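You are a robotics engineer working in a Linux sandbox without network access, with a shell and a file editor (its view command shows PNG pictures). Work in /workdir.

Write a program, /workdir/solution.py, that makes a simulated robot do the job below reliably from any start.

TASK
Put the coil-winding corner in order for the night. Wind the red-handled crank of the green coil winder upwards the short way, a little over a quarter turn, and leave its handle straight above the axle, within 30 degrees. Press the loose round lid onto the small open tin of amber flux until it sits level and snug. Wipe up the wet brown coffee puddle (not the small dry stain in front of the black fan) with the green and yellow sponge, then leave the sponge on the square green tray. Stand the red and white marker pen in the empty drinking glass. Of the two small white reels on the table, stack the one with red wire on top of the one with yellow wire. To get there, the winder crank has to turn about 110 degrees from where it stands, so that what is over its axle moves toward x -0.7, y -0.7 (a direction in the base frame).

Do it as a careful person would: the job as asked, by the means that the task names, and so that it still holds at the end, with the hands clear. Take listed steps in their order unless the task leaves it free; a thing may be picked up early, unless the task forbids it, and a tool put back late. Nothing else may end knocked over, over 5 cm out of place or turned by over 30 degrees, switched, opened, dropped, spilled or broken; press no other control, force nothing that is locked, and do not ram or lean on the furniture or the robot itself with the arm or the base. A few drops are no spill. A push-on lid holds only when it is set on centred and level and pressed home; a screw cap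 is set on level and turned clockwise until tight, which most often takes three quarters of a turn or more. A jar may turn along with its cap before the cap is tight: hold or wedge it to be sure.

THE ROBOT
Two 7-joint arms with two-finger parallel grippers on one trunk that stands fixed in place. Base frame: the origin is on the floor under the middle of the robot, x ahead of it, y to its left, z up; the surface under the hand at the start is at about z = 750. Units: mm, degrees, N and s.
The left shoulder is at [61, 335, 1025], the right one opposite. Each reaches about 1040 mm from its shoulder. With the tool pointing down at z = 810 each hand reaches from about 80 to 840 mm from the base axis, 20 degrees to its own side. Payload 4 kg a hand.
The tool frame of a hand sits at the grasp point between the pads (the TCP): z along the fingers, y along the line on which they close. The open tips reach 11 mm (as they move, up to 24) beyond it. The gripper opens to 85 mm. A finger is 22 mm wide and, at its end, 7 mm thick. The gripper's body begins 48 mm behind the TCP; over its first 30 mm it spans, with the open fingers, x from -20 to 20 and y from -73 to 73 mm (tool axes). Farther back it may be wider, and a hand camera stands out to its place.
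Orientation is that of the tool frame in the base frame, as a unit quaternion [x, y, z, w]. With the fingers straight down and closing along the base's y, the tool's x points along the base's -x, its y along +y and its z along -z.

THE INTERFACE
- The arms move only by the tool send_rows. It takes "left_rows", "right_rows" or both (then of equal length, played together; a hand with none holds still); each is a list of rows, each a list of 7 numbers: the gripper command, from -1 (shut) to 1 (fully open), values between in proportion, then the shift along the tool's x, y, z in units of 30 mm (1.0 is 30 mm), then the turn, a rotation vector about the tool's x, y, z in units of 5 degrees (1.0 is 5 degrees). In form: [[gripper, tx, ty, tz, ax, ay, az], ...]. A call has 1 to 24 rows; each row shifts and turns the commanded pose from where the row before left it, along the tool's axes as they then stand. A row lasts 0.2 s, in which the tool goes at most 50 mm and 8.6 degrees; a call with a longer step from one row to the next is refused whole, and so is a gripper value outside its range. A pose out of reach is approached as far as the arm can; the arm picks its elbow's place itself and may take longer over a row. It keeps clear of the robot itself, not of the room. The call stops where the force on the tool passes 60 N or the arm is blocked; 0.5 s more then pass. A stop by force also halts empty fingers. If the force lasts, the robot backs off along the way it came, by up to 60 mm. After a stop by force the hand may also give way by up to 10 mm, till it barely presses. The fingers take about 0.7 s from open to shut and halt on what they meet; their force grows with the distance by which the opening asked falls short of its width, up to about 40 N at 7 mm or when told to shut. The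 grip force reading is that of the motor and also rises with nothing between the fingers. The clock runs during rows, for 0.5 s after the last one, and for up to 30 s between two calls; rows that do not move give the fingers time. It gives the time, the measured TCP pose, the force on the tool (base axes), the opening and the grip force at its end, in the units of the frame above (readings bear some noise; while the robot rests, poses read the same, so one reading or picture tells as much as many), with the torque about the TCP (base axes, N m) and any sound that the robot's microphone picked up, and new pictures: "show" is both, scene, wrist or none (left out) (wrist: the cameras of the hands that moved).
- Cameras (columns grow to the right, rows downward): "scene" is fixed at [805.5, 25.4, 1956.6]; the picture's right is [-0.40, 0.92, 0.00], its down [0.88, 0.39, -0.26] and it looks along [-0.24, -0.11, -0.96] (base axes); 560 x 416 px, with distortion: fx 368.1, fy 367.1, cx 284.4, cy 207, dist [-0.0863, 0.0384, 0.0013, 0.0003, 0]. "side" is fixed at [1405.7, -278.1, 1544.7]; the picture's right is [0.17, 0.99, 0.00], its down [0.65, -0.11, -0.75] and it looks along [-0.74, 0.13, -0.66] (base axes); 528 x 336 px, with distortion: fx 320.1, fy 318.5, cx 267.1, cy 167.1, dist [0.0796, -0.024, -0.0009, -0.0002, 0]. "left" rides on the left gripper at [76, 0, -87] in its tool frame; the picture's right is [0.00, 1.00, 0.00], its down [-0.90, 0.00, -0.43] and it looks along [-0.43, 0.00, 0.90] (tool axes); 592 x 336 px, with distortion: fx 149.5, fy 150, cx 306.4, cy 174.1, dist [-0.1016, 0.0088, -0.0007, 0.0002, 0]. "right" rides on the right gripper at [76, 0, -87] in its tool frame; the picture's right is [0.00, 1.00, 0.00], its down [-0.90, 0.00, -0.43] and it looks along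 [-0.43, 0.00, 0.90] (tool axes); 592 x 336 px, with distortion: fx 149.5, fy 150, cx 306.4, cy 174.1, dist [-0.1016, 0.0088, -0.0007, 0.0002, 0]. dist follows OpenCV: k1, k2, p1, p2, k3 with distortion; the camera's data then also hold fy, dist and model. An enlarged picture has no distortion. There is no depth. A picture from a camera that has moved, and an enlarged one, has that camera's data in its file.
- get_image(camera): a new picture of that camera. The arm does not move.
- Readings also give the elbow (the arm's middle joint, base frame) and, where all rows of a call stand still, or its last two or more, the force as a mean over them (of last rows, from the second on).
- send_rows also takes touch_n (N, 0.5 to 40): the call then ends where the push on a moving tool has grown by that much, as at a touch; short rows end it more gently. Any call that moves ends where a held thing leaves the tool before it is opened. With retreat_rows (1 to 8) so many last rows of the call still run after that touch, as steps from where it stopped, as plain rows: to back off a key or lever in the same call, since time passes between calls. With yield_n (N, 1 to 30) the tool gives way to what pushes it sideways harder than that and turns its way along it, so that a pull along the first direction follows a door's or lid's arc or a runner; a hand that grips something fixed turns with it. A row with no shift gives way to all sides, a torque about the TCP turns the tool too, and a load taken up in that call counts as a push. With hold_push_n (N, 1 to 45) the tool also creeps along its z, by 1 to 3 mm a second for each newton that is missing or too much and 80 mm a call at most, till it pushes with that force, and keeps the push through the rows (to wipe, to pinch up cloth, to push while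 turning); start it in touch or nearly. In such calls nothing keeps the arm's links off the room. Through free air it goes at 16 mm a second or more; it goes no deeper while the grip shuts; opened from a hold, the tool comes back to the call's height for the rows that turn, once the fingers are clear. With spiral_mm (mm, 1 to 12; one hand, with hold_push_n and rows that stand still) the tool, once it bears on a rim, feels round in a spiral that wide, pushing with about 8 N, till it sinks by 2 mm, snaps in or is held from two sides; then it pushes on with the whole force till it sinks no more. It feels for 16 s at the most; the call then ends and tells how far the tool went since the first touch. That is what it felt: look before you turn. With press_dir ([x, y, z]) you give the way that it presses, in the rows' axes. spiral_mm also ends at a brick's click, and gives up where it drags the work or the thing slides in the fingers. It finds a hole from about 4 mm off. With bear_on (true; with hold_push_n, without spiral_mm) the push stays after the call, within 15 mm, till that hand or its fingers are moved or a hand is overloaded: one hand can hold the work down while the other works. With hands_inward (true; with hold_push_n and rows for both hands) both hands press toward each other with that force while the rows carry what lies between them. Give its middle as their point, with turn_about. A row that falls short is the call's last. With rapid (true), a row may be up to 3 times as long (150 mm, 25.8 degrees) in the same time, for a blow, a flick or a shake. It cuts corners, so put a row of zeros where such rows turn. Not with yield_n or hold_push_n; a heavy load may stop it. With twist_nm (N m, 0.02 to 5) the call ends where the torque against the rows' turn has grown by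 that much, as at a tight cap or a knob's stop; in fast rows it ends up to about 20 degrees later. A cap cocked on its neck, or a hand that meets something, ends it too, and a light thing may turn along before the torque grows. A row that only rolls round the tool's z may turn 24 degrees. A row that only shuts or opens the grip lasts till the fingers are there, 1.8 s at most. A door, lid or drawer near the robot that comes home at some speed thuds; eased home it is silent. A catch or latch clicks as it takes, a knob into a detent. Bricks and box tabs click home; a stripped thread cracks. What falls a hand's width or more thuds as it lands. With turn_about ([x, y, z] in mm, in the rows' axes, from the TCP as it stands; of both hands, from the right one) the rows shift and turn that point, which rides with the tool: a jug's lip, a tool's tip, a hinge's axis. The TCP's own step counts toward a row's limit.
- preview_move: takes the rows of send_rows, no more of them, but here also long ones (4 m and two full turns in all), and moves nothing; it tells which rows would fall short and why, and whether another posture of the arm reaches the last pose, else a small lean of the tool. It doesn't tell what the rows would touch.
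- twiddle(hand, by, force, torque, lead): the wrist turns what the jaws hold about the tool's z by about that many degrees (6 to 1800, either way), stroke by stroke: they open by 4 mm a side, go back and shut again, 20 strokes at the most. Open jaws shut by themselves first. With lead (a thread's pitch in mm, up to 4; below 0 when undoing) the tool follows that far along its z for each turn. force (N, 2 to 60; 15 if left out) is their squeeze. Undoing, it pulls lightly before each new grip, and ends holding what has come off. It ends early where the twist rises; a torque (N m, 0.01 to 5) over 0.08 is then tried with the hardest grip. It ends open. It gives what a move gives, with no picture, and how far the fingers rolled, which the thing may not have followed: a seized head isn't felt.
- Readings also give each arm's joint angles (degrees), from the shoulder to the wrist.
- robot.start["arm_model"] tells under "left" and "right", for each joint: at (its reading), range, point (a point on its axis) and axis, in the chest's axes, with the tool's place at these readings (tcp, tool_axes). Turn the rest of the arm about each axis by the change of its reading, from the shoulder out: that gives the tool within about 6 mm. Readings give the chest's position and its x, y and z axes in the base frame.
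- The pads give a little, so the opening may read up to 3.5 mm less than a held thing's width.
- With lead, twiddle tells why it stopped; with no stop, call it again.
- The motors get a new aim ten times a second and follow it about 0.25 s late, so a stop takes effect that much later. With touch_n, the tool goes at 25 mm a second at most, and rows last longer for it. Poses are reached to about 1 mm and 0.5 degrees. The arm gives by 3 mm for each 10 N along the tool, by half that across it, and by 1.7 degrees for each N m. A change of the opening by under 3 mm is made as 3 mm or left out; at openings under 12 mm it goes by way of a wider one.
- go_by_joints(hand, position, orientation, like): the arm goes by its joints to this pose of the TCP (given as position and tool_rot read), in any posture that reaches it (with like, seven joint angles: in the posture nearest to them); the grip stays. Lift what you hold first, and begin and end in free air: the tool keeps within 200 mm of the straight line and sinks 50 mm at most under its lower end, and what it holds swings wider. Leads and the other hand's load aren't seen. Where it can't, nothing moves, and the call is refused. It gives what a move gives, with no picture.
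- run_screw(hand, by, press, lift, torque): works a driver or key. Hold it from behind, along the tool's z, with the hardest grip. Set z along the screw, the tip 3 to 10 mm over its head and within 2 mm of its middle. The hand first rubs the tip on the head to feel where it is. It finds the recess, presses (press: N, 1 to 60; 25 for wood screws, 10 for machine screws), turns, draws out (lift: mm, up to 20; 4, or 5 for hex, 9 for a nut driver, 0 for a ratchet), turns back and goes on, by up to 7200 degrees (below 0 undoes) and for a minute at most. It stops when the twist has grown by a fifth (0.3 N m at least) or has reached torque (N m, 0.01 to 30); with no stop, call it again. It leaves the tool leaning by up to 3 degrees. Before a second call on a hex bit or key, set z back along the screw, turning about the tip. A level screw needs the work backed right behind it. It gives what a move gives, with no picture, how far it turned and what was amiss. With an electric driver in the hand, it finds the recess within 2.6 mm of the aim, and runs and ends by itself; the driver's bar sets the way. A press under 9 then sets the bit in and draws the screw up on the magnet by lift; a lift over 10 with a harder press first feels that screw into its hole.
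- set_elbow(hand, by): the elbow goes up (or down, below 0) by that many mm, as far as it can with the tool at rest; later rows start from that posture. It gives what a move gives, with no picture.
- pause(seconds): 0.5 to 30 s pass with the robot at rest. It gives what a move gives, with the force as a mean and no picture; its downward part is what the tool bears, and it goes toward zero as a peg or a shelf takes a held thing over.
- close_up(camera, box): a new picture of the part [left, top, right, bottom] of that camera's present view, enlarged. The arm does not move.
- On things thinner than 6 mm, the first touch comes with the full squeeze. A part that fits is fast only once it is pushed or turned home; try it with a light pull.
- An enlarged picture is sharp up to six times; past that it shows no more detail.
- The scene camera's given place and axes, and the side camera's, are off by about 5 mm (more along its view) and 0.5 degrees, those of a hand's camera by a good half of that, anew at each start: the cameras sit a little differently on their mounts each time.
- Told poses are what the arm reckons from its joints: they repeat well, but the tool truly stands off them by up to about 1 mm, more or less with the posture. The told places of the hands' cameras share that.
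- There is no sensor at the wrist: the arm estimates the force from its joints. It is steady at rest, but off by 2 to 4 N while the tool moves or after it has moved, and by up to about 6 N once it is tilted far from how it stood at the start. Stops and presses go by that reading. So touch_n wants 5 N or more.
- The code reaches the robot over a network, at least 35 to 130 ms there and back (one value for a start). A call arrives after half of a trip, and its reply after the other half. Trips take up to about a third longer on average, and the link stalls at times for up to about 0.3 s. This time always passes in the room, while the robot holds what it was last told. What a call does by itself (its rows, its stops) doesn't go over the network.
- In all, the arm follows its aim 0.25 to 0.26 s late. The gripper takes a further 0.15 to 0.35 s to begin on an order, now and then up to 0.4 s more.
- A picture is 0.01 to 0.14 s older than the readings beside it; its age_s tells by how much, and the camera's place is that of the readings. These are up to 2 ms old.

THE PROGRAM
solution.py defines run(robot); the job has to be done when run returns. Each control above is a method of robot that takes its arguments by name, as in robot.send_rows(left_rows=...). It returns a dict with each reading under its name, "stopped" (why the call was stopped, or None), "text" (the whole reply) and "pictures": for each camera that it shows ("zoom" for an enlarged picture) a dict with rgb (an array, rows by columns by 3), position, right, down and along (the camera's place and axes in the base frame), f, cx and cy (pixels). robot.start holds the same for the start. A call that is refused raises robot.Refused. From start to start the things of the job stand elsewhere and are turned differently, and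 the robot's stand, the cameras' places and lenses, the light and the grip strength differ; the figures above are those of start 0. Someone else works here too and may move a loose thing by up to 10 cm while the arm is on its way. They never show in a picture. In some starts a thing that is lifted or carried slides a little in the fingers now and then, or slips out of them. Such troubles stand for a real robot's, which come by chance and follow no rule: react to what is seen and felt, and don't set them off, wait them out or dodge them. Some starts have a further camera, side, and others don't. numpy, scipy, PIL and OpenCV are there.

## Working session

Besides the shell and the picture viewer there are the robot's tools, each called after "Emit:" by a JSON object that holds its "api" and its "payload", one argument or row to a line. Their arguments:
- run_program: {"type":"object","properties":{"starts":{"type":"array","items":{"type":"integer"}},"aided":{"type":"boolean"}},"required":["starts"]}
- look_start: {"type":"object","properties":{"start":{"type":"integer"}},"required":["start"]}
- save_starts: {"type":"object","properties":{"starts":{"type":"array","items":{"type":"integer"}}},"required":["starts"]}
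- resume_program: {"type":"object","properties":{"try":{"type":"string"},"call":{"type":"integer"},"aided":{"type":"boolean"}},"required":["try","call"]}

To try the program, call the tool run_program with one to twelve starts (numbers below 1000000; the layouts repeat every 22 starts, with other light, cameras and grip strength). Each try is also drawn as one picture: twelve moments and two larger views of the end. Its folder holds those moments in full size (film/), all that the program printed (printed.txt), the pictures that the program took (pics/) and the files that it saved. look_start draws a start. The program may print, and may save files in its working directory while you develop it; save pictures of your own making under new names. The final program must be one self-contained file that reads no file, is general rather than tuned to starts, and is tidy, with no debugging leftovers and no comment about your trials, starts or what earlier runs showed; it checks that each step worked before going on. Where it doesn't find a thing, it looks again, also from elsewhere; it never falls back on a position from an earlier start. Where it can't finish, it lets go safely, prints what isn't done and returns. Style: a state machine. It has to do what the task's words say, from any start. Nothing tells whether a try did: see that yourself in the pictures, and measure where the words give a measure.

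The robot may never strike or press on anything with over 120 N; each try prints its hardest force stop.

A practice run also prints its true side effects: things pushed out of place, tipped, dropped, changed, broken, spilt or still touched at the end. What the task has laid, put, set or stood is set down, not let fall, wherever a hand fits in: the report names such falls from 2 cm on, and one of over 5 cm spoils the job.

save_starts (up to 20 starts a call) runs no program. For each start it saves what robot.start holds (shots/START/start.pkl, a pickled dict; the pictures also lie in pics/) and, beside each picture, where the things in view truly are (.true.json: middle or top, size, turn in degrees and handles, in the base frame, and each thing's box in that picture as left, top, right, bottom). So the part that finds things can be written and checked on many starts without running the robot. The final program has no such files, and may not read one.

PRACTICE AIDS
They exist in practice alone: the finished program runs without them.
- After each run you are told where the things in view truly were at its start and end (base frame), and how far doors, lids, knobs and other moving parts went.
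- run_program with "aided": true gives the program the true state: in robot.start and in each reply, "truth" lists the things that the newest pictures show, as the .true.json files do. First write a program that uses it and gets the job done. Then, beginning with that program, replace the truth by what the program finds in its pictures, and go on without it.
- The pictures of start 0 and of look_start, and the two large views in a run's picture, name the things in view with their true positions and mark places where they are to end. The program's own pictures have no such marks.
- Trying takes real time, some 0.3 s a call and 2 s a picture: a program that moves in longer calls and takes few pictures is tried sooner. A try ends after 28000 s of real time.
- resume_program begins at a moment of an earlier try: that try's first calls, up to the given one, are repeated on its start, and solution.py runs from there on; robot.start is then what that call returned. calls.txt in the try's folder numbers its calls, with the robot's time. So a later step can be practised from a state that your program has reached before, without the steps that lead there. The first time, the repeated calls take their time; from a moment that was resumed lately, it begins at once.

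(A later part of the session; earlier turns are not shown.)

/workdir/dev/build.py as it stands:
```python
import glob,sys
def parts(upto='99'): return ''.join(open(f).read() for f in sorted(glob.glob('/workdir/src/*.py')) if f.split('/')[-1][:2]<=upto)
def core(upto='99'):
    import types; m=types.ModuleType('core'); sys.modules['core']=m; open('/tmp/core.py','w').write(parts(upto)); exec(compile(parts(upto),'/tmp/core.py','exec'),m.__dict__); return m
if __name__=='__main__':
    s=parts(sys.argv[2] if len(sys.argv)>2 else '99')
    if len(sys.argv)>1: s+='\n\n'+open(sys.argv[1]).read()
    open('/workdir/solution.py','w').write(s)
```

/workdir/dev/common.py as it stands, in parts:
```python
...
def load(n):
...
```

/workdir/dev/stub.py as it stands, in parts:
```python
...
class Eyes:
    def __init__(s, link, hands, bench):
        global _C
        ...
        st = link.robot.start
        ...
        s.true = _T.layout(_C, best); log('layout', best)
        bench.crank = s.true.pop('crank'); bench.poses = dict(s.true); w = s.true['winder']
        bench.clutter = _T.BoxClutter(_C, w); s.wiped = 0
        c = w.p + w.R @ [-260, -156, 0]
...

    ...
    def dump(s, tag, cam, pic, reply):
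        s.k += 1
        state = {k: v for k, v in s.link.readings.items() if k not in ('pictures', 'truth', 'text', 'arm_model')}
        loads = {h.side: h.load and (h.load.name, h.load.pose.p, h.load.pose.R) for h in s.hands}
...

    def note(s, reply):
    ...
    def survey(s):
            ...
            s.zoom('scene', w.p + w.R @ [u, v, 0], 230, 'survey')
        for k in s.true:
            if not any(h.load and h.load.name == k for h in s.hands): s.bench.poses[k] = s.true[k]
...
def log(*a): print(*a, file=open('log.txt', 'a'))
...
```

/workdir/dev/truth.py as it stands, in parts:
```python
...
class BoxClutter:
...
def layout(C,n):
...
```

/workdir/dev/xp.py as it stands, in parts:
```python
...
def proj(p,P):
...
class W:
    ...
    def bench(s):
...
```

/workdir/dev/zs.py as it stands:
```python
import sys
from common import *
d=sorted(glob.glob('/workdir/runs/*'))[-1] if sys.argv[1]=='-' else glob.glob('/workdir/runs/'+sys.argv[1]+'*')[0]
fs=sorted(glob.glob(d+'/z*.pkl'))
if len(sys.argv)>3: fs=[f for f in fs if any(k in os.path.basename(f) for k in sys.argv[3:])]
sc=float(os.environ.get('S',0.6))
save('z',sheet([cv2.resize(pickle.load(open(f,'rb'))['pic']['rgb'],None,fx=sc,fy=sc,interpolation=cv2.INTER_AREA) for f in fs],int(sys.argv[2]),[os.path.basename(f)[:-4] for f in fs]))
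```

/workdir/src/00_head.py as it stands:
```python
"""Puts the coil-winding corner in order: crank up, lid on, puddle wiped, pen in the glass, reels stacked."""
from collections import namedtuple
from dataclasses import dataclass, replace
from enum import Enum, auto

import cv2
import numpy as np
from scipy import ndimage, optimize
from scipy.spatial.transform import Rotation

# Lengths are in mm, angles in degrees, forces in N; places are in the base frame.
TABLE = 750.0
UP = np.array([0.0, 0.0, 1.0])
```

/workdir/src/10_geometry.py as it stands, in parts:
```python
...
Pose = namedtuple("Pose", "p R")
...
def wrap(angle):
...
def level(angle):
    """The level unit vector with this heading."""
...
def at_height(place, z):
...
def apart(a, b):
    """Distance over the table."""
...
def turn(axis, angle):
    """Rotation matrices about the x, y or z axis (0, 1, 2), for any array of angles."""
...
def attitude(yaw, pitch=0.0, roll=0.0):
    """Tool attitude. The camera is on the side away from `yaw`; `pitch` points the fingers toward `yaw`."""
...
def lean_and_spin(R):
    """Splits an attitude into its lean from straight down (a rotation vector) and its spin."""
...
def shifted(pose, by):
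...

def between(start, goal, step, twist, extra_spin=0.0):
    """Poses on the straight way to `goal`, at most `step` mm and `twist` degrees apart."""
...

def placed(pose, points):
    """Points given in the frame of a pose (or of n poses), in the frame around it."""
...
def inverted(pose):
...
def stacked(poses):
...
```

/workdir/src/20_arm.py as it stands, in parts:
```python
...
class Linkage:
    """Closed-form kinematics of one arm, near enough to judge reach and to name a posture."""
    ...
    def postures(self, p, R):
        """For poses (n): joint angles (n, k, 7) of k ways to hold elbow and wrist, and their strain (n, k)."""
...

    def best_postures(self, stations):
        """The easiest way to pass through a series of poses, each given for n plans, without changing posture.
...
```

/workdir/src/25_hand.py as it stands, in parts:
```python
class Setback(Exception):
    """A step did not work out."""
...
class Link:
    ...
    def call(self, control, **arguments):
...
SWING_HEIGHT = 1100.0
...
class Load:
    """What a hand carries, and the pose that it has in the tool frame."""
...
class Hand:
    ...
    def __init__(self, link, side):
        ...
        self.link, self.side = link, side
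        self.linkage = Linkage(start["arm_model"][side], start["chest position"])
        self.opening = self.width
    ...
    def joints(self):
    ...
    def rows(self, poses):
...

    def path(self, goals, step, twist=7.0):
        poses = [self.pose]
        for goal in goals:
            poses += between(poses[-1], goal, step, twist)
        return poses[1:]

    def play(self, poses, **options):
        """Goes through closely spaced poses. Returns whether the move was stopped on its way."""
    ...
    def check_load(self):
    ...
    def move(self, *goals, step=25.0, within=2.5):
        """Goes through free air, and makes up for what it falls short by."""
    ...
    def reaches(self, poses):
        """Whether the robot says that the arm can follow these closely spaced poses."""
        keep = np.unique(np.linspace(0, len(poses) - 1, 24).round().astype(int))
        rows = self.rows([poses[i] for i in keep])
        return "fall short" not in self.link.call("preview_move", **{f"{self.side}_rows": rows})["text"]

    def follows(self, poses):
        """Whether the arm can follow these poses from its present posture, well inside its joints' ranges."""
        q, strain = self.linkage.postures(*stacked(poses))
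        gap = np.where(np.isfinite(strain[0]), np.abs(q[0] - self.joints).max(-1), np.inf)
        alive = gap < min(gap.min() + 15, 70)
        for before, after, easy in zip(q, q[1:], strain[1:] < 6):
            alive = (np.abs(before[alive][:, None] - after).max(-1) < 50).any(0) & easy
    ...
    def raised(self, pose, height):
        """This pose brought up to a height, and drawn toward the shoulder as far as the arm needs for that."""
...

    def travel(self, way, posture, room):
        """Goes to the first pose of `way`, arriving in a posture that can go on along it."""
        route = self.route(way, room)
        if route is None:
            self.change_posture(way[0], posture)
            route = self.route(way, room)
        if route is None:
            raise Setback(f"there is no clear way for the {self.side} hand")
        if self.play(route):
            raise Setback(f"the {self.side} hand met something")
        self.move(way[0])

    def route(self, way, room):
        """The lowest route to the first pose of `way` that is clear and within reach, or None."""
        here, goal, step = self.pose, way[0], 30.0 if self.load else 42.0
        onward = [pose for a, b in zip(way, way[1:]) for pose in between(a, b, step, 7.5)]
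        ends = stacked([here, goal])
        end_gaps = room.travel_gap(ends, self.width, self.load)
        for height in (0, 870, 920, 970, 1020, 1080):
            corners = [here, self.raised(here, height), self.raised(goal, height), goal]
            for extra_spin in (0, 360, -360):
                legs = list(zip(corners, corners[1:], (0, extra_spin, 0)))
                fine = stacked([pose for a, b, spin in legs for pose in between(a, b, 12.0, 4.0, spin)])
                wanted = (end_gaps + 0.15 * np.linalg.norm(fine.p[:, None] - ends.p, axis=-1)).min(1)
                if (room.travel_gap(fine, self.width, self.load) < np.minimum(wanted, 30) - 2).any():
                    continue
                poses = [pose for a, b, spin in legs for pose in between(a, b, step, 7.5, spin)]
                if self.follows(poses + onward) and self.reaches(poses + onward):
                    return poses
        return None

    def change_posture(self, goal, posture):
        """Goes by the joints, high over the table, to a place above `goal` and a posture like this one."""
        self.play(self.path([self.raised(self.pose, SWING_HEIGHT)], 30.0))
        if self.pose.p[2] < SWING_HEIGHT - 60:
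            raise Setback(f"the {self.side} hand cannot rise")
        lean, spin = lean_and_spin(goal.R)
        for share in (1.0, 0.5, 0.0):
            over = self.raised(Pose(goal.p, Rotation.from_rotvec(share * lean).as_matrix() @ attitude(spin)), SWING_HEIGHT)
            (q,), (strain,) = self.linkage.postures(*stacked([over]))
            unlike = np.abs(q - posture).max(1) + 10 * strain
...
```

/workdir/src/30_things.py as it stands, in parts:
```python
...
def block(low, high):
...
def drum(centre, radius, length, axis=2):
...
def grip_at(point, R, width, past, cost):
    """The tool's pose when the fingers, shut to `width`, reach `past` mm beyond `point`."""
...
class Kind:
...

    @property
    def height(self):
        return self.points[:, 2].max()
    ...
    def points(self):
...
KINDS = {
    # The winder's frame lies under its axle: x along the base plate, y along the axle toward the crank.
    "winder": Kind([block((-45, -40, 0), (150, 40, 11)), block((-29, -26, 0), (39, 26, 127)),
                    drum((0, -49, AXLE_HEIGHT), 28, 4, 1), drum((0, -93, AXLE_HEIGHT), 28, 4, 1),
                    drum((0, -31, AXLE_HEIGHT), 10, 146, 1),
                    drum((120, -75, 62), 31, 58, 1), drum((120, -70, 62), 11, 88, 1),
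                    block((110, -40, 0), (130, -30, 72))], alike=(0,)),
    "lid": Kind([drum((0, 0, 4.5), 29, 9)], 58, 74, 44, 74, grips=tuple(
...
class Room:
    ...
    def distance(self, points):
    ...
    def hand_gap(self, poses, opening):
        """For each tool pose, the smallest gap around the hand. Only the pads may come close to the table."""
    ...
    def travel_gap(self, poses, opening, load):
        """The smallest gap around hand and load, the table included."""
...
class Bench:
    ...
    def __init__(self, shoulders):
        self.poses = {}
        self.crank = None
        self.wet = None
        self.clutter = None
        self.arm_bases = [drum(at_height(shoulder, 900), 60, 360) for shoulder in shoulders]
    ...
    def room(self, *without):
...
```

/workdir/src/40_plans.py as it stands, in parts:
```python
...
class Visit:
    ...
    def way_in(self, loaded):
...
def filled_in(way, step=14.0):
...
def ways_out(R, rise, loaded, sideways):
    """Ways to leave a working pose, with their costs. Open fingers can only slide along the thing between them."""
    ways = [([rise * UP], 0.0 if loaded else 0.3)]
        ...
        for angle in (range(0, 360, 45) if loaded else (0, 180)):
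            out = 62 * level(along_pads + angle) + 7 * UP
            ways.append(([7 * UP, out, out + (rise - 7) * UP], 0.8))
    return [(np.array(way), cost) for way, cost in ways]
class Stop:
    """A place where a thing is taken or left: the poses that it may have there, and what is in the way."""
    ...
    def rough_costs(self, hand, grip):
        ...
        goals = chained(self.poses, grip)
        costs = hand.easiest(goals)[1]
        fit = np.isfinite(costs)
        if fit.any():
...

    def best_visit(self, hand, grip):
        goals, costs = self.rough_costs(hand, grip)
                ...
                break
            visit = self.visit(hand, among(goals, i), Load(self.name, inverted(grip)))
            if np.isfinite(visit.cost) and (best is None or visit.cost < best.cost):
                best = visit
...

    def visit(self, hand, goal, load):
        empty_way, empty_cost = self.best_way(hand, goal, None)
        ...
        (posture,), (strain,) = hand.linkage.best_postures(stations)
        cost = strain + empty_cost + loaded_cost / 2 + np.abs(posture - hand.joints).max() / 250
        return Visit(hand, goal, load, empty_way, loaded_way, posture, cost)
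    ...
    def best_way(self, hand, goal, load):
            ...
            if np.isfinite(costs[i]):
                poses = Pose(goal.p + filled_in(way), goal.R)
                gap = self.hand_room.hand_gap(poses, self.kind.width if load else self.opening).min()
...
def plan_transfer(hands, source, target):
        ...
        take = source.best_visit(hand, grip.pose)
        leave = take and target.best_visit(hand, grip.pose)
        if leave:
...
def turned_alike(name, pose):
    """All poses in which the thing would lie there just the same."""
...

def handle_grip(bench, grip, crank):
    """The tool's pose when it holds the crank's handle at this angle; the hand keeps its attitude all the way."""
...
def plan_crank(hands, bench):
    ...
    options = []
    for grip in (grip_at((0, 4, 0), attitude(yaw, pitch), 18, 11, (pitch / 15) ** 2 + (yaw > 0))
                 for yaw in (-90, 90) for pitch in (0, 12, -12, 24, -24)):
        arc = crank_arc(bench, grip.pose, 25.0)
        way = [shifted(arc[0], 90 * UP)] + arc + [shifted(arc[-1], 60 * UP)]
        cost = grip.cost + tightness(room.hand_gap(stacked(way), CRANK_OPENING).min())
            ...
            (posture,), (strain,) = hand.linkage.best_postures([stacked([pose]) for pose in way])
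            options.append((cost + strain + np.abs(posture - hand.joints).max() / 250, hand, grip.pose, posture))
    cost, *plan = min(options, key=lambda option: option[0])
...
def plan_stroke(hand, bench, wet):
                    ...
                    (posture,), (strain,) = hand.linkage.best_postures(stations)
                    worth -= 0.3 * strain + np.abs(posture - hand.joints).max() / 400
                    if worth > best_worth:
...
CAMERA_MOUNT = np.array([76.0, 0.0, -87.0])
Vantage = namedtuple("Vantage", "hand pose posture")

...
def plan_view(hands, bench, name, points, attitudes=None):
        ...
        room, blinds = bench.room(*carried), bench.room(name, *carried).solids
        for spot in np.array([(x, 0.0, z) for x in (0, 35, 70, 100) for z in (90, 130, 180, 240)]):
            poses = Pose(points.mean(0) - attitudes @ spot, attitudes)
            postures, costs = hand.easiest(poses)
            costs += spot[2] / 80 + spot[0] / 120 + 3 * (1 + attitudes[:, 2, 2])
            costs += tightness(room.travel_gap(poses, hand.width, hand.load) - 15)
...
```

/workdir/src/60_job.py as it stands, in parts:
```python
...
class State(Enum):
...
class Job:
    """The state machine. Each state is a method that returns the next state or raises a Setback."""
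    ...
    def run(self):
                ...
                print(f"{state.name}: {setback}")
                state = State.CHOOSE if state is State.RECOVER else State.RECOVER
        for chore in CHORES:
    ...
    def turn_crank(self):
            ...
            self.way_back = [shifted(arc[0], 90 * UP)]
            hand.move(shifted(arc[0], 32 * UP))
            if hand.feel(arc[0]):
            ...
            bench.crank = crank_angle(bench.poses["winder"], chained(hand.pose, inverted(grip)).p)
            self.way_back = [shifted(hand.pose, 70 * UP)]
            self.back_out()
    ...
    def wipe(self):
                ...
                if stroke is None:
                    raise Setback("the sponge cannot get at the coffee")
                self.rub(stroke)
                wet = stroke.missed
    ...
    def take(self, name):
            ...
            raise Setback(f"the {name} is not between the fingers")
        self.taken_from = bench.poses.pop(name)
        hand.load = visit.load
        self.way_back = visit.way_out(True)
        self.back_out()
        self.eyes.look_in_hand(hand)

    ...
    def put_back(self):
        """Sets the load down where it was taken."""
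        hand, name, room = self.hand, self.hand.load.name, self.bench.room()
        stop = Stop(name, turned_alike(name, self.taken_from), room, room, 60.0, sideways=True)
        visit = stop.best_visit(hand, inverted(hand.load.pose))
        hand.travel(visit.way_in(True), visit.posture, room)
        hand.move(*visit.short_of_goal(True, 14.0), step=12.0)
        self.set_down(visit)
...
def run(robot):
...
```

```bash
cd /workdir/runs; for s in 8 12 5 1; do echo "== $s"; uniq 009_start$s/log.txt | cut -c1-170 | head -42; done; uniq 009_start8/printed.txt | head -12
```

```text
== 8
layout 8
  swing left 6s
[12] TURN_CRANK
[39] TAKE_LID
  swing right 4s
  held lid off [0.9 0.2 0.2] tilt 1 w=57.6 t=58.2
   ! 69.2 ['heard: snap'] 
lid -5.6 True [-3.5 -0.3 14.9]
[76] TAKE_SPONGE
  held sponge off [-0.3  0.   5.8] tilt None w=46.4 t=89.2
rub False -5.4 [-1.9  0.7  5.6] 152 2
    [-3.1  0.9  5.7]
rub True -3.4 [-1.8  0.6  5.3] 144 0
    [-3.1  0.1  5. ]
[127] TAKE_SPONGE
set sponge -2.5 [-1.6  1.5  3.2]
[144] TAKE_PEN
  held pen off [-0.4 -0.7  0.2] tilt 1 w=20.4 t=162.6
  held pen off [-0.7 -0.4 -0.4] tilt 90 w=20.0 t=169.5
set pen -0.9 [-0.4  0.5  2.6]
[185] TAKE_REEL
  held red reel off [ 0.7  0.5 -0.5] tilt 1 w=56.4 t=222.2
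[225] TAKE_REEL
[225] REVIEW
  swing right 139s
[364] REVIEW
== 12
layout 12
[9] TURN_CRANK
[31] TAKE_LID
  swing right 4s
   ! 60.8 ['heard: snap'] 
lid -5.3 True [-2.1 -3.6 14. ]
[66] TAKE_SPONGE
  swing left 3s
  held sponge off [0.6 0.2 6. ] tilt None w=46.1 t=88.5
rub True -2.5 [2.  0.6 3.1] 152 2
    [1.7 0.5 1.9]
rub True -2.4 [1.9 0.4 2.7] 112 0
    [2.5 3.1 0.8]
[126] TAKE_SPONGE
set sponge -2.1 [ 1.8 -0.5  1.9]
[143] TAKE_PEN
  swing right 10s
  held pen off [-0.5  0.2 -0.9] tilt 90 w=20.0 t=180.1
set pen 1.0 [-1.8  0.1 -2.4]
  swing left 3s
[198] TAKE_REEL
  held red reel off [ 0.9 -1.3  1.2] tilt 0 w=57.3 t=224.6
  swing right 5s
  held red reel off [  2.8  -1.1 -19.4] tilt 73 w=57.3 t=234.6
set red reel 14.4 [-2.4  0.  -2.8]
  swing left 2s
  MOVED red reel by [-1.  4. -3.] t=252.8 hands [124, 914]
[253] REVIEW
  swing left 8s
== 5
layout 5
[5] TURN_CRANK
[32] TAKE_LID
   ! 49.0 [] stopped in row 4 (right hand): the held thing left the tool; the commanded pose is now the
[54] TAKE_LID
   ! 76.1 ['heard: snap'] 
lid -5.3 True [-2.9  0.4 17.6]
[82] TAKE_SPONGE
  held sponge off [-0.4  0.5  6.2] tilt None w=45.2 t=95.9
rub True -2.7 [-0.2 -0.1  3.4] 144 2
    [-1.1  1.8  3.2]
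rub True -4.0 [-0.7  0.   3.1] 96 2
    [-1.1  4.1  4.3]
rub True -3.7 [0.5 0.8 4.1] 96 2
    [-1.4  3.7  4.9]
[144] TAKE_SPONGE
set sponge -2.4 [0.5 0.  4.2]
[161] TAKE_PEN
  held pen off [ 0.2 -0.5 -1.3] tilt 1 w=20.0 t=174.0
  held pen off [ 0.7 -0.5 -1.6] tilt 90 w=20.0 t=183.9
set pen -0.7 [ 1.7 -0.3  1.9]
[204] TAKE_REEL
   ! 227.7 [] stopped in row 5 (right hand): the held thing left the tool; the commanded pose is now the
[232] TAKE_REEL
  swing right 4s
  held red reel off [-0.6 -0.6 -0.5] tilt 1 w=55.5 t=252.6
set red reel -0.1 [-0.5  0.3  0.7]
[268] REVIEW
== 1
layout 1
[8] TURN_CRANK
[37] TAKE_LID
  swing right 3s
   ! 66.9 ['heard: snap'] 
lid -5.8 True [-4.6 -2.5 13. ]
[73] TAKE_SPONGE
  held sponge off [ 1.4 -0.5  7.4] tilt None w=45.2 t=85.8
rub True -3.0 [-0.7 -0.5  2.9] 152 2
    [-0.6  2.2  2.4]
rub False -5.5 [-0.4 -0.4  4.1] 128 0
    [0.9 0.5 3.8]
[124] TAKE_SPONGE
set sponge -2.6 [0.4 0.  3.1]
[143] TAKE_PEN
   ! 158.6 [] stopped in row 5 (right hand): the held thing left the tool; the commanded pose is now the
[164] TAKE_PEN
  held pen off [0.2 1.5 0.7] tilt 90 w=16.8 t=189.1
set pen 0.1 [-1.2  0.3 -0.4]
[208] TAKE_REEL
  held red reel off [ 0.4 -0.4  0.3] tilt 1 w=56.4 t=246.5
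  swing left 8s
  swing left 4s
   ! 265.3 ['heard: thud'] stopped (left hand): the held thing left the tool; the commanded pose is now the measured 
[265] TAKE_REEL
STACK_REEL: go_by_joints was refused: it found no way there; nothing moved
RECOVER: go_by_joints was refused: it found no way there; nothing moved
TAKE_REEL: go_by_joints was refused: it found no way there; nothing moved
RECOVER: go_by_joints was refused: it found no way there; nothing moved
TAKE_REEL: go_by_joints was refused: it found no way there; nothing moved
RECOVER: go_by_joints was refused: it found no way there; nothing moved
TAKE_REEL: go_by_joints was refused: it found no way there; nothing moved
RECOVER: go_by_joints was refused: it found no way there; nothing moved
TAKE_REEL: go_by_joints was refused: it found no way there; nothing moved
RECOVER: go_by_joints was refused: it found no way there; nothing moved
TAKE_REEL: go_by_joints was refused: it found no way there; nothing moved
RECOVER: go_by_joints was refused: it found no way there; nothing moved
```

```bash
cd /workdir/dev; python3 - <<'EOF'
from common import *
s,_=load(0); print(s['arm_model']['left']['range'])
for r in ('009_start12','009_start8','009_start1','009_start16'):
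    print(r)
    for f in sorted(glob.glob(f'/workdir/runs/{r}/z*reel*.pkl')):
        if 'wide' in f: continue
        z=pickle.load(open(f,'rb')); c=z['cam']; st=z['state']
        from scipy.spatial.transform import Rotation as Ro
        R=Ro.from_quat(st[c+'_tool_rot']).as_matrix()
        print(' ',os.path.basename(f)[:-4],c[0],st['t'],np.round(st[c+'_position']).astype(int),np.round(R[:,2],2),np.round(st[c+'_joint angles']).astype(int))
EOF
S=0.5 python3 zs.py 009_start12 4 redreel. redreel_held
```

```text
[[-175.0, 175.0], [-126.0, 126.0], [-175.0, 175.0], [2.0, 145.0], [-175.0, 175.0], [-117.0, 117.0], [-175.0, 175.0]]
009_start12
  z054_yellowreel l 202.7 [331 358 870] [-0.3   0.17 -0.94] [ 22  25  24 119   0  56  32]
  z056_redreel l 205.8 [618 311 918] [ 0.  0. -1.] [ 16  41  26  74 -18  69  11]
  z058_redreel r 216.5 [557 239 817] [ 0.6   0.72 -0.34] [ 23  72 -41 100  -4 -53  42]
  z060_redreel r 218.4 [588 278 800] [ 0.6   0.72 -0.34] [ 26  76 -40  88  -4 -46  42]
  z061_redreel_held r 224.6 [576 262 808] [ 0.6   0.72 -0.34] [ 24  74 -40  93  -4 -49  43]
  z063_yellowreel r 232.3 [261 259 830] [ 0.32  0.88 -0.34] [ 49  64 -31 126  -4 -76  29]
  z064_redreel_held r 234.6 [301 364 864] [ 0.32  0.88 -0.34] [ 50  61 -32 106  -8 -54  32]
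  z066_yellowreel r 234.6 [301 364 864] [ 0.32  0.88 -0.34] [ 50  61 -32 106  -8 -54  32]
  z068_redreel l 252.8 [319 347 920] [-0.17  0.3  -0.94] [ 19  14   7 122  15  60  38]
009_start8
  z054_yellowreel r 189.2 [319   3 876] [-0.01  0.   -1.  ] [ 67  28  22 106 -14  48 -98]
  z056_redreel l 197.8 [625 180 917] [ 0. -0. -1.] [ 41  53  60  68 -44  82 -17]
  z058_redreel r 214.4 [579  99 817] [ 0.47  0.81 -0.34] [174 -71 139 112  31 -43  34]
  z060_redreel r 216.1 [604 143 801] [ 0.47  0.81 -0.34] [175 -79 131 103  25 -36  44]
  z061_redreel_held r 222.2 [593 125 808] [ 0.47  0.81 -0.34] [169 -84 122 107  17 -34  61]
009_start1
  z063_yellowreel l 216.4 [421 424 876] [-0.01 -0.   -1.  ] [ 19  27  47 116 -26  49 -18]
  z065_redreel r 226.0 [485 157 870] [-0.    0.34 -0.94] [  48   46   11   75  -31   50 -113]
  z067_redreel l 236.9 [480 160 864] [ 0.06  0.33 -0.94] [45 37 17 95 10 56 63]
  z069_redreel l 238.8 [483 178 815] [ 0.06  0.34 -0.94] [43 41 16 99 11 48 62]
  z070_redreel_held l 246.5 [482 169 837] [ 0.06  0.33 -0.94] [44 39 17 98 10 52 63]
  z072_yellowreel l 256.3 [433 429 920] [-0.32 -0.12 -0.94] [-15  32   1  90  -2  77  -3]
  z074_yellowreel l 269.1 [422 423 876] [ 0. -0. -1.] [  3  23  23 115 -13  44 118]
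009_start16
  z090_yellowreel l 227.8 [820 351 871] [ 0.29 -0.17 -0.94] [ -5  60   4  42 -18  62  43]
  z092_redreel r 236.5 [812  65 930] [ 0.32  0.56 -0.77] [  25   64   23   34  -55   59 -121]
  z099_yellowreel l 266.2 [819 353 870] [ 0.3  -0.17 -0.94] [-12  62 -19  43   5  60  34]
  z101_redreel r 275.1 [814  63 932] [ 0.32  0.56 -0.76] [  24   65   23   33  -55   60 -121]
  z108_yellowreel l 304.6 [821 352 870] [ 0.3  -0.17 -0.94] [-12  62 -19  41   6  61  34]
  z110_redreel r 316.9 [813  64 930] [ 0.32  0.55 -0.77] [  24   65   23   33  -55   60 -121]
  z117_yellowreel l 348.3 [820 352 870] [ 0.29 -0.16 -0.94] [-12  62 -18  42   6  61  34]
  z119_redreel r 358.4 [812  64 931] [ 0.32  0.55 -0.77] [  25   64   24   34  -55   60 -121]
  z126_yellowreel l 390.6 [820 353 871] [ 0.29 -0.17 -0.94] [-12  62 -19  41   6  62  33]
  z128_redreel r 401.1 [813  64 930] [ 0.32  0.56 -0.76] [  25   65   25   34  -57   60 -120]
  z135_yellowreel l 431.6 [820 354 870] [ 0.29 -0.17 -0.94] [-12  62 -19  42   6  61  34]
  z137_redreel r 441.1 [812  64 929] [ 0.32  0.56 -0.77] [  25   65   24   34  -56   60 -120]
```

View /workdir/view/z.png

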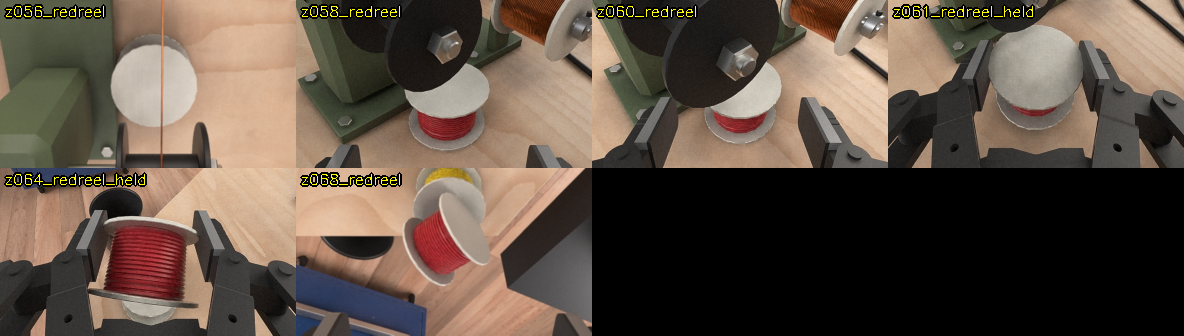

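```bash
cd /workdir; python3 - <<'EOF'
p='src/20_arm.py'; s=open(p).read()
s=s.replace('''    def best_postures(self, stations):''','''    def tool_pose(self, joints):
        q = joints * self.signs
        upper = turn(2, q[0]) @ turn(1, q[1]) @ turn(2, q[2])
        fore = upper @ turn(1, q[3])
        hand = fore @ turn(2, q[4]) @ turn(1, q[5]) @ turn(2, q[6])
        reach = self.upper * upper[:, 2] + self.fore * fore[:, 2] + self.hand * hand[:, 2]
        return Pose(self.shoulder + reach, hand @ self.tool)

    def posture_like(self, pose, joints):
        """The posture for a pose that is most like these joint angles, or None if it is out of reach."""
        (q,), (strain,) = self.postures(*stacked([pose]))
        unlike = np.abs(q - joints).max(1) + 10 * strain
        return q[unlike.argmin()] if np.isfinite(unlike.min()) else None

    def best_postures(self, stations):''')
open(p,'w').write(s)

p='src/25_hand.py'; s=open(p).read()
s=s[:s.index('    def travel(')]
s+='''    def travel(self, way, posture, room):
        """Goes to the first pose of `way`, arriving in a posture that can go on along it."""
        route = self.route(way, posture, room)
        if route is None:
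            self.change_posture(way[0], posture, room)
            route = self.route(way, posture, room)
        if route is None:
            raise Setback(f"there is no clear way for the {self.side} hand")
        if self.play(route):
            raise Setback(f"the {self.side} hand met something")
        self.move(way[0])

    def route(self, way, posture, room):
        """The lowest route to the first pose of `way` that is clear and within reach, or None."""
        here, goal, step = self.pose, way[0], 30.0 if self.load else 42.0
        onward = through(way, step, 7.5)
        for height in (0, 870, 920, 970, 1020, 1080):
            up, over = self.raised(here, height), self.raised(goal, height)
            for crossing in self.crossings(up, over, posture):
                corners = [here, up, *crossing, over, goal]
                poses = through(corners, step, 7.5)
                if self.is_clear(corners, room) and self.follows(poses + onward) and self.reaches(poses + onward):
                    return poses
        return None

    def crossings(self, start, goal, posture):
        """Poses to pass between two others: none, those of a spin the long way round, or those of an even
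        change of all joints."""
        yield []
        spin = wrap(lean_and_spin(goal.R)[1] - lean_and_spin(start.R)[1])
        yield between(start, goal, 1000.0, 60.0, -np.copysign(360.0, spin))[:-1]
        first, last = self.linkage.posture_like(start, self.joints), self.linkage.posture_like(goal, posture)
        if first is not None and last is not None:
            count = int(np.abs(last - first).max() / 6) + 2
            yield [self.linkage.tool_pose(joints) for joints in np.linspace(first, last, count)[1:-1]]

    def is_clear(self, corners, room):
        """Whether there is a wide gap all along a route; toward its ends it may narrow to theirs."""
        poses = stacked(corners[:1] + through(corners, 12.0, 4.0))
        gaps = room.travel_gap(poses, self.width, self.load)
        ends = [0, -1]
        wanted = (gaps[ends] + 0.1 * np.linalg.norm(poses.p[:, None] - poses.p[ends], axis=-1)).min(1)
        return bool((gaps > np.minimum(0.7 * wanted, 25) - 2).all())

    def change_posture(self, goal, posture, room):
        """Goes by the joints, high over the table, to a place above `goal` and a posture like this one."""
        corners = [self.pose, self.raised(self.pose, SWING_HEIGHT)]
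        if not self.is_clear(corners, room):
            raise Setback(f"the {self.side} hand has no room to rise")
        self.play(through(corners, 30.0, 7.5))
        if self.pose.p[2] < SWING_HEIGHT - 60:
            raise Setback(f"the {self.side} hand cannot rise")
        lean, spin = lean_and_spin(goal.R)
        for share in (1.0, 0.7, 0.4, 0.0):
            R = Rotation.from_rotvec(share * lean).as_matrix() @ attitude(spin)
            over = self.raised(Pose(goal.p, R), SWING_HEIGHT)
            like = self.linkage.posture_like(over, posture)
            if like is not None and np.abs(like - posture).max() < 120:
                self.link.call("go_by_joints", hand=self.side, position=over.p.tolist(), like=like.tolist(),
                               orientation=Rotation.from_matrix(over.R).as_quat().tolist())
                self.check_load()
                return

    def effort(self, postures, start=None):
        """The cost of changing to these postures; bending the wrist over to its other side counts extra."""
        start = self.joints if start is None else start
        return np.abs(postures - start).max(-1) / 200 + 1.5 * (postures[..., 5] * start[5] < 0)

    def easiest(self, poses):
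        """For each of n poses, the posture for it and the cost of getting there."""
        q, strain = self.linkage.best_postures([poses])
        return q, strain + self.effort(q)
'''
s=s.replace('''    def path(self, goals, step, twist=7.0):
        poses = [self.pose]
        for goal in goals:
            poses += between(poses[-1], goal, step, twist)
        return poses[1:]
''','''    def path(self, goals, step):
        return through([self.pose, *goals], step, 7.0)
''')
s=s.replace('''        keep = np.unique(''','''        if not poses:
            return True
        keep = np.unique(''')
s=s.replace("q, strain = self.linkage.postures(*stacked(poses))\n        gap","q, strain = self.linkage.postures(*stacked([self.pose] + poses))\n        gap")
s=s.replace('''        gap = np.where(np.isfinite(strain[0]), np.abs(q[0] - self.joints).max(-1), np.inf)
        alive = gap < min(gap.min() + 15, 70)
''','''        unlike = np.abs(q[0] - self.joints)[:, 3:].max(-1)
        alive = unlike < unlike.min() + 15
''')
open(p,'w').write(s)

p='src/10_geometry.py'; s=open(p).read()
s=s.replace('''def placed(''','''def through(corners, step, twist):
    """Closely spaced poses from the first corner on, through all the others."""
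    return [pose for a, b in zip(corners, corners[1:]) for pose in between(a, b, step, twist)]


def placed(''')
open(p,'w').write(s)

p='src/30_things.py'; s=open(p).read()
s=s.replace("block((110, -40, 0), (130, -30, 72))]","block((110, -40, 0), (130, -30, 72)), drum((60, -70, 97), 5, 120, 0)]")
open(p,'w').write(s)

p='src/40_plans.py'; s=open(p).read()
s=s.replace('''        costs = hand.easiest(goals)[1]
''','''        costs = hand.linkage.best_postures([goals])[1]
''')
s=s.replace("def best_visit(self, hand, grip):","def best_visit(self, hand, grip, start=None):")
s=s.replace("Load(self.name, inverted(grip)))\n            if np","Load(self.name, inverted(grip)), start)\n            if np")
s=s.replace("def visit(self, hand, goal, load):","def visit(self, hand, goal, load, start):")
s=s.replace("loaded_cost / 2 + np.abs(posture - hand.joints).max() / 250","loaded_cost / 2 + hand.effort(posture, start)")
s=s.replace("leave = take and target.best_visit(hand, grip.pose)","leave = take and target.best_visit(hand, grip.pose, take.posture)")
s=s.replace("poses = Pose(goal.p + filled_in(way), goal.R)","poses = Pose(goal.p + filled_in([*way, way[-1] + 90 * UP]), goal.R)")
s=s.replace('''    """Ways to leave a working pose, with their costs. Open fingers can only slide along the thing between them."""''','''    """Ways to leave a working pose, with their costs. Open fingers can only slide along the thing between them."""''')
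s=s.replace('''            out = 62 * level(along_pads + angle) + 7 * UP
            ways.append(([7 * UP, out, out + (rise - 7) * UP], 0.8))''','''            for length in (62, 105):
                out = length * level(along_pads + angle) + 7 * UP
                ways.append(([7 * UP, out, out + (rise - 7) * UP], length / 80))''')
s=s.replace('''    for grip in (grip_at((0, 4, 0), attitude(yaw, pitch), 18, 11, (pitch / 15) ** 2 + (yaw > 0))
                 for yaw in (-90, 90) for pitch in (0, 12, -12, 24, -24)):
''','''    for yaw, pitch, roll in product((-90, 90), (0, 12, -12, 24, -24), range(-45, 46, 15)):
        R = turn(1, roll) @ attitude(yaw, pitch)
        grip = grip_at((0, 4, 0), R, 18, 11, (pitch / 15) ** 2 + (roll / 25) ** 2 + (yaw > 0))
''')
s=s.replace("way = [shifted(arc[0], 90 * UP)] + arc + [shifted(arc[-1], 60 * UP)]","way = [drawn_back(arc[0], 90)] + arc + [drawn_back(arc[-1], 70)]")
s=s.replace("cost + strain + np.abs(posture - hand.joints).max() / 250, hand","cost + strain + hand.effort(posture), hand")
s=s.replace("0.3 * strain + np.abs(posture - hand.joints).max() / 400","0.3 * strain + 0.6 * hand.effort(posture)")
open(p,'w').write(s)
p='src/10_geometry.py'; s=open(p).read()
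s=s.replace('''def between(''','''def drawn_back(pose, by):
    return shifted(pose, -by * pose.R[:, 2])


def between(''')
open(p,'w').write(s)
p='src/00_head.py'; s=open(p).read()
s=s.replace("from enum import Enum, auto\n","from enum import Enum, auto\nfrom itertools import product\n"); open(p,'w').write(s)
p='src/60_job.py'; s=open(p).read()
s=s.replace("shifted(arc[0], 90 * UP)","drawn_back(arc[0], 90)").replace("shifted(arc[0], 32 * UP)","drawn_back(arc[0], 32)").replace("[shifted(hand.pose, 70 * UP)]","[drawn_back(hand.pose, 70)]")
s=s.replace('''                state = State.CHOOSE if state is State.RECOVER else State.RECOVER''','''                state = {State.RECOVER: State.CHOOSE, State.REVIEW: State.END}.get(state, State.RECOVER)''')
s=s.replace('''        hand.load = visit.load
''','''        hand.load = visit.load
        if name == "sponge":
            hand.load = Load(name, shifted(visit.load.pose, 6 * UP))
''')
open(p,'w').write(s)
EOF
cat > dev/kin.py <<'EOF'
"""kinematic stand-in for the robot, to test plans and routes offline"""
from truth import *
import sys, time, io
C=build.core('99'); LOG=[]
C.log=lambda *a:None
class Refused(Exception): pass
class Kin:
    Refused=Refused
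    def __init__(s,n):
        s.start=load(n)[0]; s.t=0; s.st={k:v for k,v in s.start.items() if k not in('pictures','arm_model')}
        s.K={h:C.Linkage(s.start['arm_model'][h],s.start['chest position']) for h in('left','right')}
        for k in s.K.values(): k.SWIVELS=np.arange(-90.,91,3)
        s.swings=0; s.mingap={}
    def pose(s,h): return C.Pose(np.array(s.st[h+'_position']),C.Rotation.from_quat(s.st[h+'_tool_rot']).as_matrix())
    def ik(s,h,P,q):
        (Q,),(st,)=s.K[h].postures(*C.stacked([P])); k=s.K[h]
        ok=((Q>k.low)&(Q<k.high)).all(1)
        d=np.abs(Q-q)[:,3:].max(1); c=np.where(ok,np.linalg.norm((Q-q)[:,3:],axis=1)+3*np.minimum(st,12),np.inf); i=c.argmin()
        return Q[i] if ok[i] and d[i]<45 else None
    def sim(s,h,rows):
        P=s.pose(h); q=np.array(s.st[h+'_joint angles']); out=[]
        for r in rows:
            N=C.Pose(P.p+P.R@np.array(r[1:4])*30,P.R@C.Rotation.from_rotvec(np.array(r[4:])*5,degrees=True).as_matrix())
            for M in C.between(P,N,25,4) or [N]:
                q2=s.ik(h,M,q)
                if q2 is None: return out,False
                q=q2
            P=N; out.append((P,q))
        return out,True
    def put(s,h,P,q):
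        s.st[h+'_position']=P.p.tolist(); s.st[h+'_tool_rot']=C.Rotation.from_matrix(P.R).as_quat().tolist(); s.st[h+'_joint angles']=q.tolist()
    def reply(s): s.st['t']=s.t; return dict(s.st,text='',stopped=None)
    def preview_move(s,**k):
        (key,rows),=k.items(); return dict(text='ok' if s.sim(key[:-5],rows)[1] else 'fall short')
    def send_rows(s,touch_n=None,**k):
        (key,rows),=k.items(); h=key[:-5]
        for r in rows: assert np.linalg.norm(r[1:4])*30<=50 and np.linalg.norm(r[4:])*5<=8.6,r
        out,ok=s.sim(h,rows); s.t+=0.2*len(rows)+0.5
        if not ok: LOG.append('short')
        if out: s.put(h,*out[-1])
        w=(rows[-1][0]+1)*42.5; hand=s.job.hand; W=0
        if w in(44,0,12) or abs(w-44)<.01 or abs(w-12)<.01:
            W=18 if w<13 else 46 if (hand.load and hand.load.name=='sponge') or ('sponge' in s.job.bench.poses and C.apart(s.pose(h).p,s.job.bench.poses['sponge'].p)<30) else 58
        s.st[h+'_grip_width']=max(w,W); s.st[h+'_finger_force']=20 if W else 0
        return s.reply()
    def go_by_joints(s,hand,position,orientation,like):
        s.swings+=1; LOG.append('SWING'+('+load' if s.job.hand.load else '')); s.t+=6
        s.put(hand,C.Pose(np.array(position),C.Rotation.from_quat(orientation).as_matrix()),np.array(like)); return s.reply()
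class Eyes:
    def __init__(s,link,hands,bench):
        s.bench=bench; P=layout(C,N); bench.crank=P.pop('crank'); bench.poses=P; w=P['winder']; bench.clutter=BoxClutter(C,w)
        c=w.p+w.R@[-260,-156,0]; bench.wet=np.array([c+r*C.level(a) for r in(12,25,38) for a in range(0,360,30)]); s.wiped=0
    def survey(s): pass
    def relocate(s,name,hand): return 0
    def look_in_hand(s,hand): pass
    def wet_places(s,hand): s.wiped+=1; return s.bench.wet if s.wiped==1 else s.bench.wet[:0]
C.Eyes=Eyes
_take=C.plan_transfer
def pt(hands,S,H):
    v=_take(hands,S,H)
    if v:
        R=v.goal.R; LOG.append(f"{S.name[:3]}:{v.hand.side[0]} p{-np.degrees(np.arcsin(R[2,0])):.0f} r{np.degrees(np.arcsin(R[2,1])):.0f} c{v.cost:.0f} g{S.hand_room.hand_gap(v.goal,S.opening):.0f}"+(' F' if v.posture[5]<0 else ''))
    return v
C.plan_transfer=pt
C.print=lambda *a:LOG.append('<'+' '.join(map(str,a))+'>') if not LOG or LOG.count('<'+' '.join(map(str,a))+'>')<1 else None
if __name__=='__main__':
  for N in (map(int,sys.argv[1:]) if len(sys.argv)>1 else range(22)):
    LOG.clear(); r=Kin(N); t=time.time(); r.job=C.Job(r); r.job.run()
    print(N,f't{r.t:.0f} cpu{time.time()-t:.0f}',' | '.join(LOG),flush=True)
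EOF
cd dev; timeout 560 python3 kin.py 1 8 12 16 0 2
```

```text
1 t191 cpu15 lid:l p-0 r0 c1 g40 | spo:r p-0 r0 c1 g54 | pen:r p-15 r0 c0 g30 | red:l p20 r0 c0 g22
8 t272 cpu36 lid:r p-0 r0 c1 g36 | spo:r p-0 r0 c1 g54 | pen:r p-15 r0 c1 g20 | red:l p-70 r0 c6 g9 | <STACK_REEL: no camera gets a view of the yellow reel> | red:l p-70 r0 c4 g8 | red:r p-60 r0 c8 g7 F
12 t198 cpu16 lid:l p-0 r0 c0 g40 | spo:l p-0 r0 c1 g49 | pen:r p15 r0 c1 g38 | red:r p-70 r0 c5 g8 F
16 t198 cpu9 lid:r p-0 r0 c1 g40 | spo:r p-0 r0 c0 g52 | pen:r p-15 r0 c0 g38 | red:l p-70 r0 c17 g6
0 t176 cpu32 lid:r p-0 r0 c1 g40 | spo:r p-0 r0 c0 g20 | pen:r p-15 r0 c0 g27 | red:r p-0 r0 c0 g49
2 t174 cpu30 lid:r p-0 r0 c1 g40 | spo:r p-0 r0 c0 g54 | pen:r p29 r-14 c1 g29 | red:r p-0 r0 c0 g49
```

```bash
cd /workdir; python3 - <<'EOF'
p='src/40_plans.py'; s=open(p).read()
s=s.replace("for spot in np.array([(x, 0.0, z) for x in (0, 35, 70, 100) for z in (90, 130, 180, 240)]):","for spot in VIEW_SPOTS:")
s=s.replace("costs += spot[2] / 80 + spot[0] / 120 + 3","costs += spot[2] / 80 + np.hypot(*spot[:2]) / 100 + 3")
s=s.replace('''Vantage = namedtuple''','''# Where a thing that is looked at may be, in the tool frame.
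VIEW_SPOTS = np.array([(x, y, z) for z in (90, 130, 180, 240)
                       for x, y in ((0, 0), (35, 0), (70, 0), (100, 0), (-40, 0), (-40, 110), (-40, -110))], float)
Vantage = namedtuple''')
s=s.replace('''def handle_grip(''','''def free_stop(bench, name, near):
    """Places for setting a thing down for a while: well clear of all else, and between things that stand on the table."""
    room = bench.room(name)
    known = np.array([pose.p for pose in bench.poses.values()] + [bench.last_seen[name].p])
    spots = np.array([at_height(a + k * (b - a), TABLE) for a, b in combinations(known, 2) for k in (0, 0.3, 0.5, 0.7, 1)])
    reach = np.hypot(*KINDS[name].points[:, :2].T).max()
    gaps = np.min([room.distance(spots + z * UP) for z in (15, 60, 110)], 0) - reach
    if len(bench.wet):
        gaps = np.minimum(gaps, np.linalg.norm(spots[:, None] - bench.wet, axis=-1).min(1) - reach)
    costs = np.maximum(45 - gaps, 0) / 10 + np.linalg.norm(spots - near, axis=1) / 200
    turns = turn(2, np.arange(0.0, 360.0, 30.0))
    poses = stacked([Pose(spot, R) for spot in spots[costs.argsort()[:6]] for R in turns])
    return Stop(name, poses, room, room, 60.0)


def handle_grip(''')
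open(p,'w').write(s)
p='src/00_head.py'; s=open(p).read()
s=s.replace("from itertools import product\n","from functools import cached_property\nfrom itertools import combinations, product\n"); open(p,'w').write(s)
p='src/30_things.py'; s=open(p).read()
s=s.replace("    @property\n    def height","    @cached_property\n    def height").replace("    @property\n    def points","    @cached_property\n    def points")
s=s.replace("        self.crank = None\n        self.wet = None\n","        self.last_seen = {}\n        self.crank = None\n        self.wet = np.zeros((0, 3))\n")
open(p,'w').write(s)
p='src/60_job.py'; s=open(p).read()
s=s.replace("self.taken_from = bench.poses.pop(name)","bench.last_seen[name] = bench.poses.pop(name)")
s=s.replace('''        """Sets the load down where it was taken."""
        hand, name, room = self.hand, self.hand.load.name, self.bench.room()
        stop = Stop(name, turned_alike(name, self.taken_from), room, room, 60.0, sideways=True)
        visit = stop.best_visit(hand, inverted(hand.load.pose))
        hand.travel(visit.way_in(True), visit.posture, room)
''','''        """Sets the load down on a free part of the table."""
        hand = self.hand
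        visit = free_stop(self.bench, hand.load.name, hand.pose.p).best_visit(hand, inverted(hand.load.pose))
        if visit is None:
            raise Setback(f"there is no place for the {hand.load.name}")
        hand.travel(visit.way_in(True), visit.posture, self.bench.room())
''')
open(p,'w').write(s)
EOF
cd dev; (timeout 560 python3 kin.py 0 1 2 3 4 5 6 7 8 9 10 > /tmp/a.txt 2>&1 & timeout 560 python3 kin.py 11 12 13 14 15 16 17 18 19 20 21 > /tmp/b.txt 2>&1; wait); cat /tmp/a.txt /tmp/b.txt | sed 's/p-0 r0 //g; s/p0 r0 //g'
```

```text
0 t176 cpu36 lid:r c1 g40 | spo:r c0 g20 | pen:r p-15 r0 c0 g27 | red:r c0 g49
1 t191 cpu17 lid:l c1 g40 | spo:r c1 g54 | pen:r p-15 r0 c0 g30 | red:l p20 r0 c0 g22
2 t175 cpu45 lid:r c1 g40 | spo:r c0 g54 | pen:r p-29 r14 c0 g29 | red:r c0 g49
3 t202 cpu46 lid:r c1 g40 | spo:r c1 g34 | pen:r p-30 r0 c1 g33 | red:l p40 r0 c1 g41
4 t174 cpu45 lid:r c1 g40 | spo:r c0 g54 | pen:r c2 g16 | red:r c0 g49
5 t185 cpu28 lid:r p8 r0 c0 g41 | spo:r c0 g39 | pen:r p-15 r0 c0 g38 | red:r c0 g14
6 t184 cpu31 lid:l c1 g30 | spo:r c1 g20 | pen:r p-30 r0 c0 g33 | red:r c0 g26
7 t182 cpu41 lid:r c1 g23 | spo:r c1 g44 | pen:r p-15 r0 c0 g38 | red:l p-10 r0 c0 g48
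8 t212 cpu42 lid:r c1 g36 | spo:r c1 g54 | pen:r p-15 r0 c1 g20 | red:l p-70 r0 c6 g9 | <STACK_REEL: no camera gets a view of the yellow reel> | red:r c0 g21
9 t174 cpu35 lid:r c1 g40 | spo:r c0 g53 | pen:r p15 r-14 c0 g32 | red:r c0 g42
10 t178 cpu34 lid:r c1 g40 | spo:r c0 g54 | pen:r p-15 r0 c1 g38 | red:r c0 g49
11 t174 cpu27 lid:r c1 g30 | spo:r c1 g46 | pen:r p15 r0 c0 g28 | red:r c0 g19
12 t201 cpu18 lid:l c0 g40 | spo:l c1 g49 | pen:r p15 r0 c1 g38 | red:r p-70 r0 c5 g8 F
13 t173 cpu24 lid:l c0 g24 | spo:l c0 g54 | pen:r p-15 r0 c0 g38 | red:r p-20 r0 c0 g35
14 t191 cpu20 lid:l c0 g34 | spo:r c3 g5 | pen:r p-15 r0 c1 g38 | red:l c0 g28
15 t176 cpu23 lid:r p8 r0 c1 g30 | spo:r c1 g54 | <WIPE: the sponge cannot get at the coffee> | spo:r p-0 r-0 c1 g50 | pen:r p-15 r0 c1 g28 | red:r p30 r0 c0 g42
16 t200 cpu10 lid:r c1 g40 | spo:r c0 g52 | pen:r p-15 r0 c0 g38 | red:l p-70 r0 c17 g6
17 t185 cpu45 lid:r c1 g32 | spo:r c0 g54 | pen:r p15 r7 c1 g16 | red:r p40 r0 c1 g41
18 t181 cpu15 lid:r c1 g40 | spo:r c0 g42 | pen:r p15 r0 c0 g30 | red:l p-10 r0 c9 g6
19 t180 cpu29 lid:l c1 g34 | spo:r c1 g11 | pen:r p-15 r0 c0 g38 | red:r c0 g21
20 t190 cpu31 lid:l c0 g40 | spo:l c1 g11 | pen:r p15 r0 c1 g38 | red:r p20 r0 c1 g31
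21 t200 cpu35 lid:l c1 g40 | spo:r c1 g34 | pen:r p15 r0 c0 g31 | red:r p-50 r0 c3 g9
```

```bash
cd /workdir; python3 - <<'EOF'
p='src/60_job.py'; s=open(p).read()
s=s.replace("{State.RECOVER: State.CHOOSE, State.REVIEW: State.END}","{State.RECOVER: State.SURVEY, State.SURVEY: State.CHOOSE, State.REVIEW: State.END}")
s=s.replace('''                    raise Setback("the sponge cannot get at the coffee")
''','''                    break
''')
open(p,'w').write(s)
p='dev/stub.py'; s=open(p).read()
a=s.index("        w = s.true['winder']\n        for u, v"); b=s.index("        for k in s.true:")
s=s[:a]+'''        p = s.link.robot.start['pictures']['scene']; hh, w = p['rgb'].shape[:2]
        G = np.array([(x, y, 750) for x in range(200, 1000, 40) for y in range(-1100, 1100, 40) if min(np.hypot(x - 60, y - 335), np.hypot(x - 60, y + 335)) < 900])
        u, v = _xp.proj(p, G)
        for a in np.linspace(0, 0.64, 3):
            for b in np.linspace(0, 0.64, 3):
                if ((u > (a + .02) * w) & (u < (a + .34) * w) & (v > (b + .02) * hh) & (v < (b + .34) * hh)).sum() > 3:
                    r = s.link.call('close_up', camera='scene', box=[int(a * w), int(b * hh), int((a + .36) * w), int((b + .36) * hh)])
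                    s.note(r); s.dump('survey', 'scene', r['pictures']['zoom'], r)
'''+s[b:]
open(p,'w').write(s)
EOF
cd dev; python3 build.py stub.py
```

```text
(no output)
```

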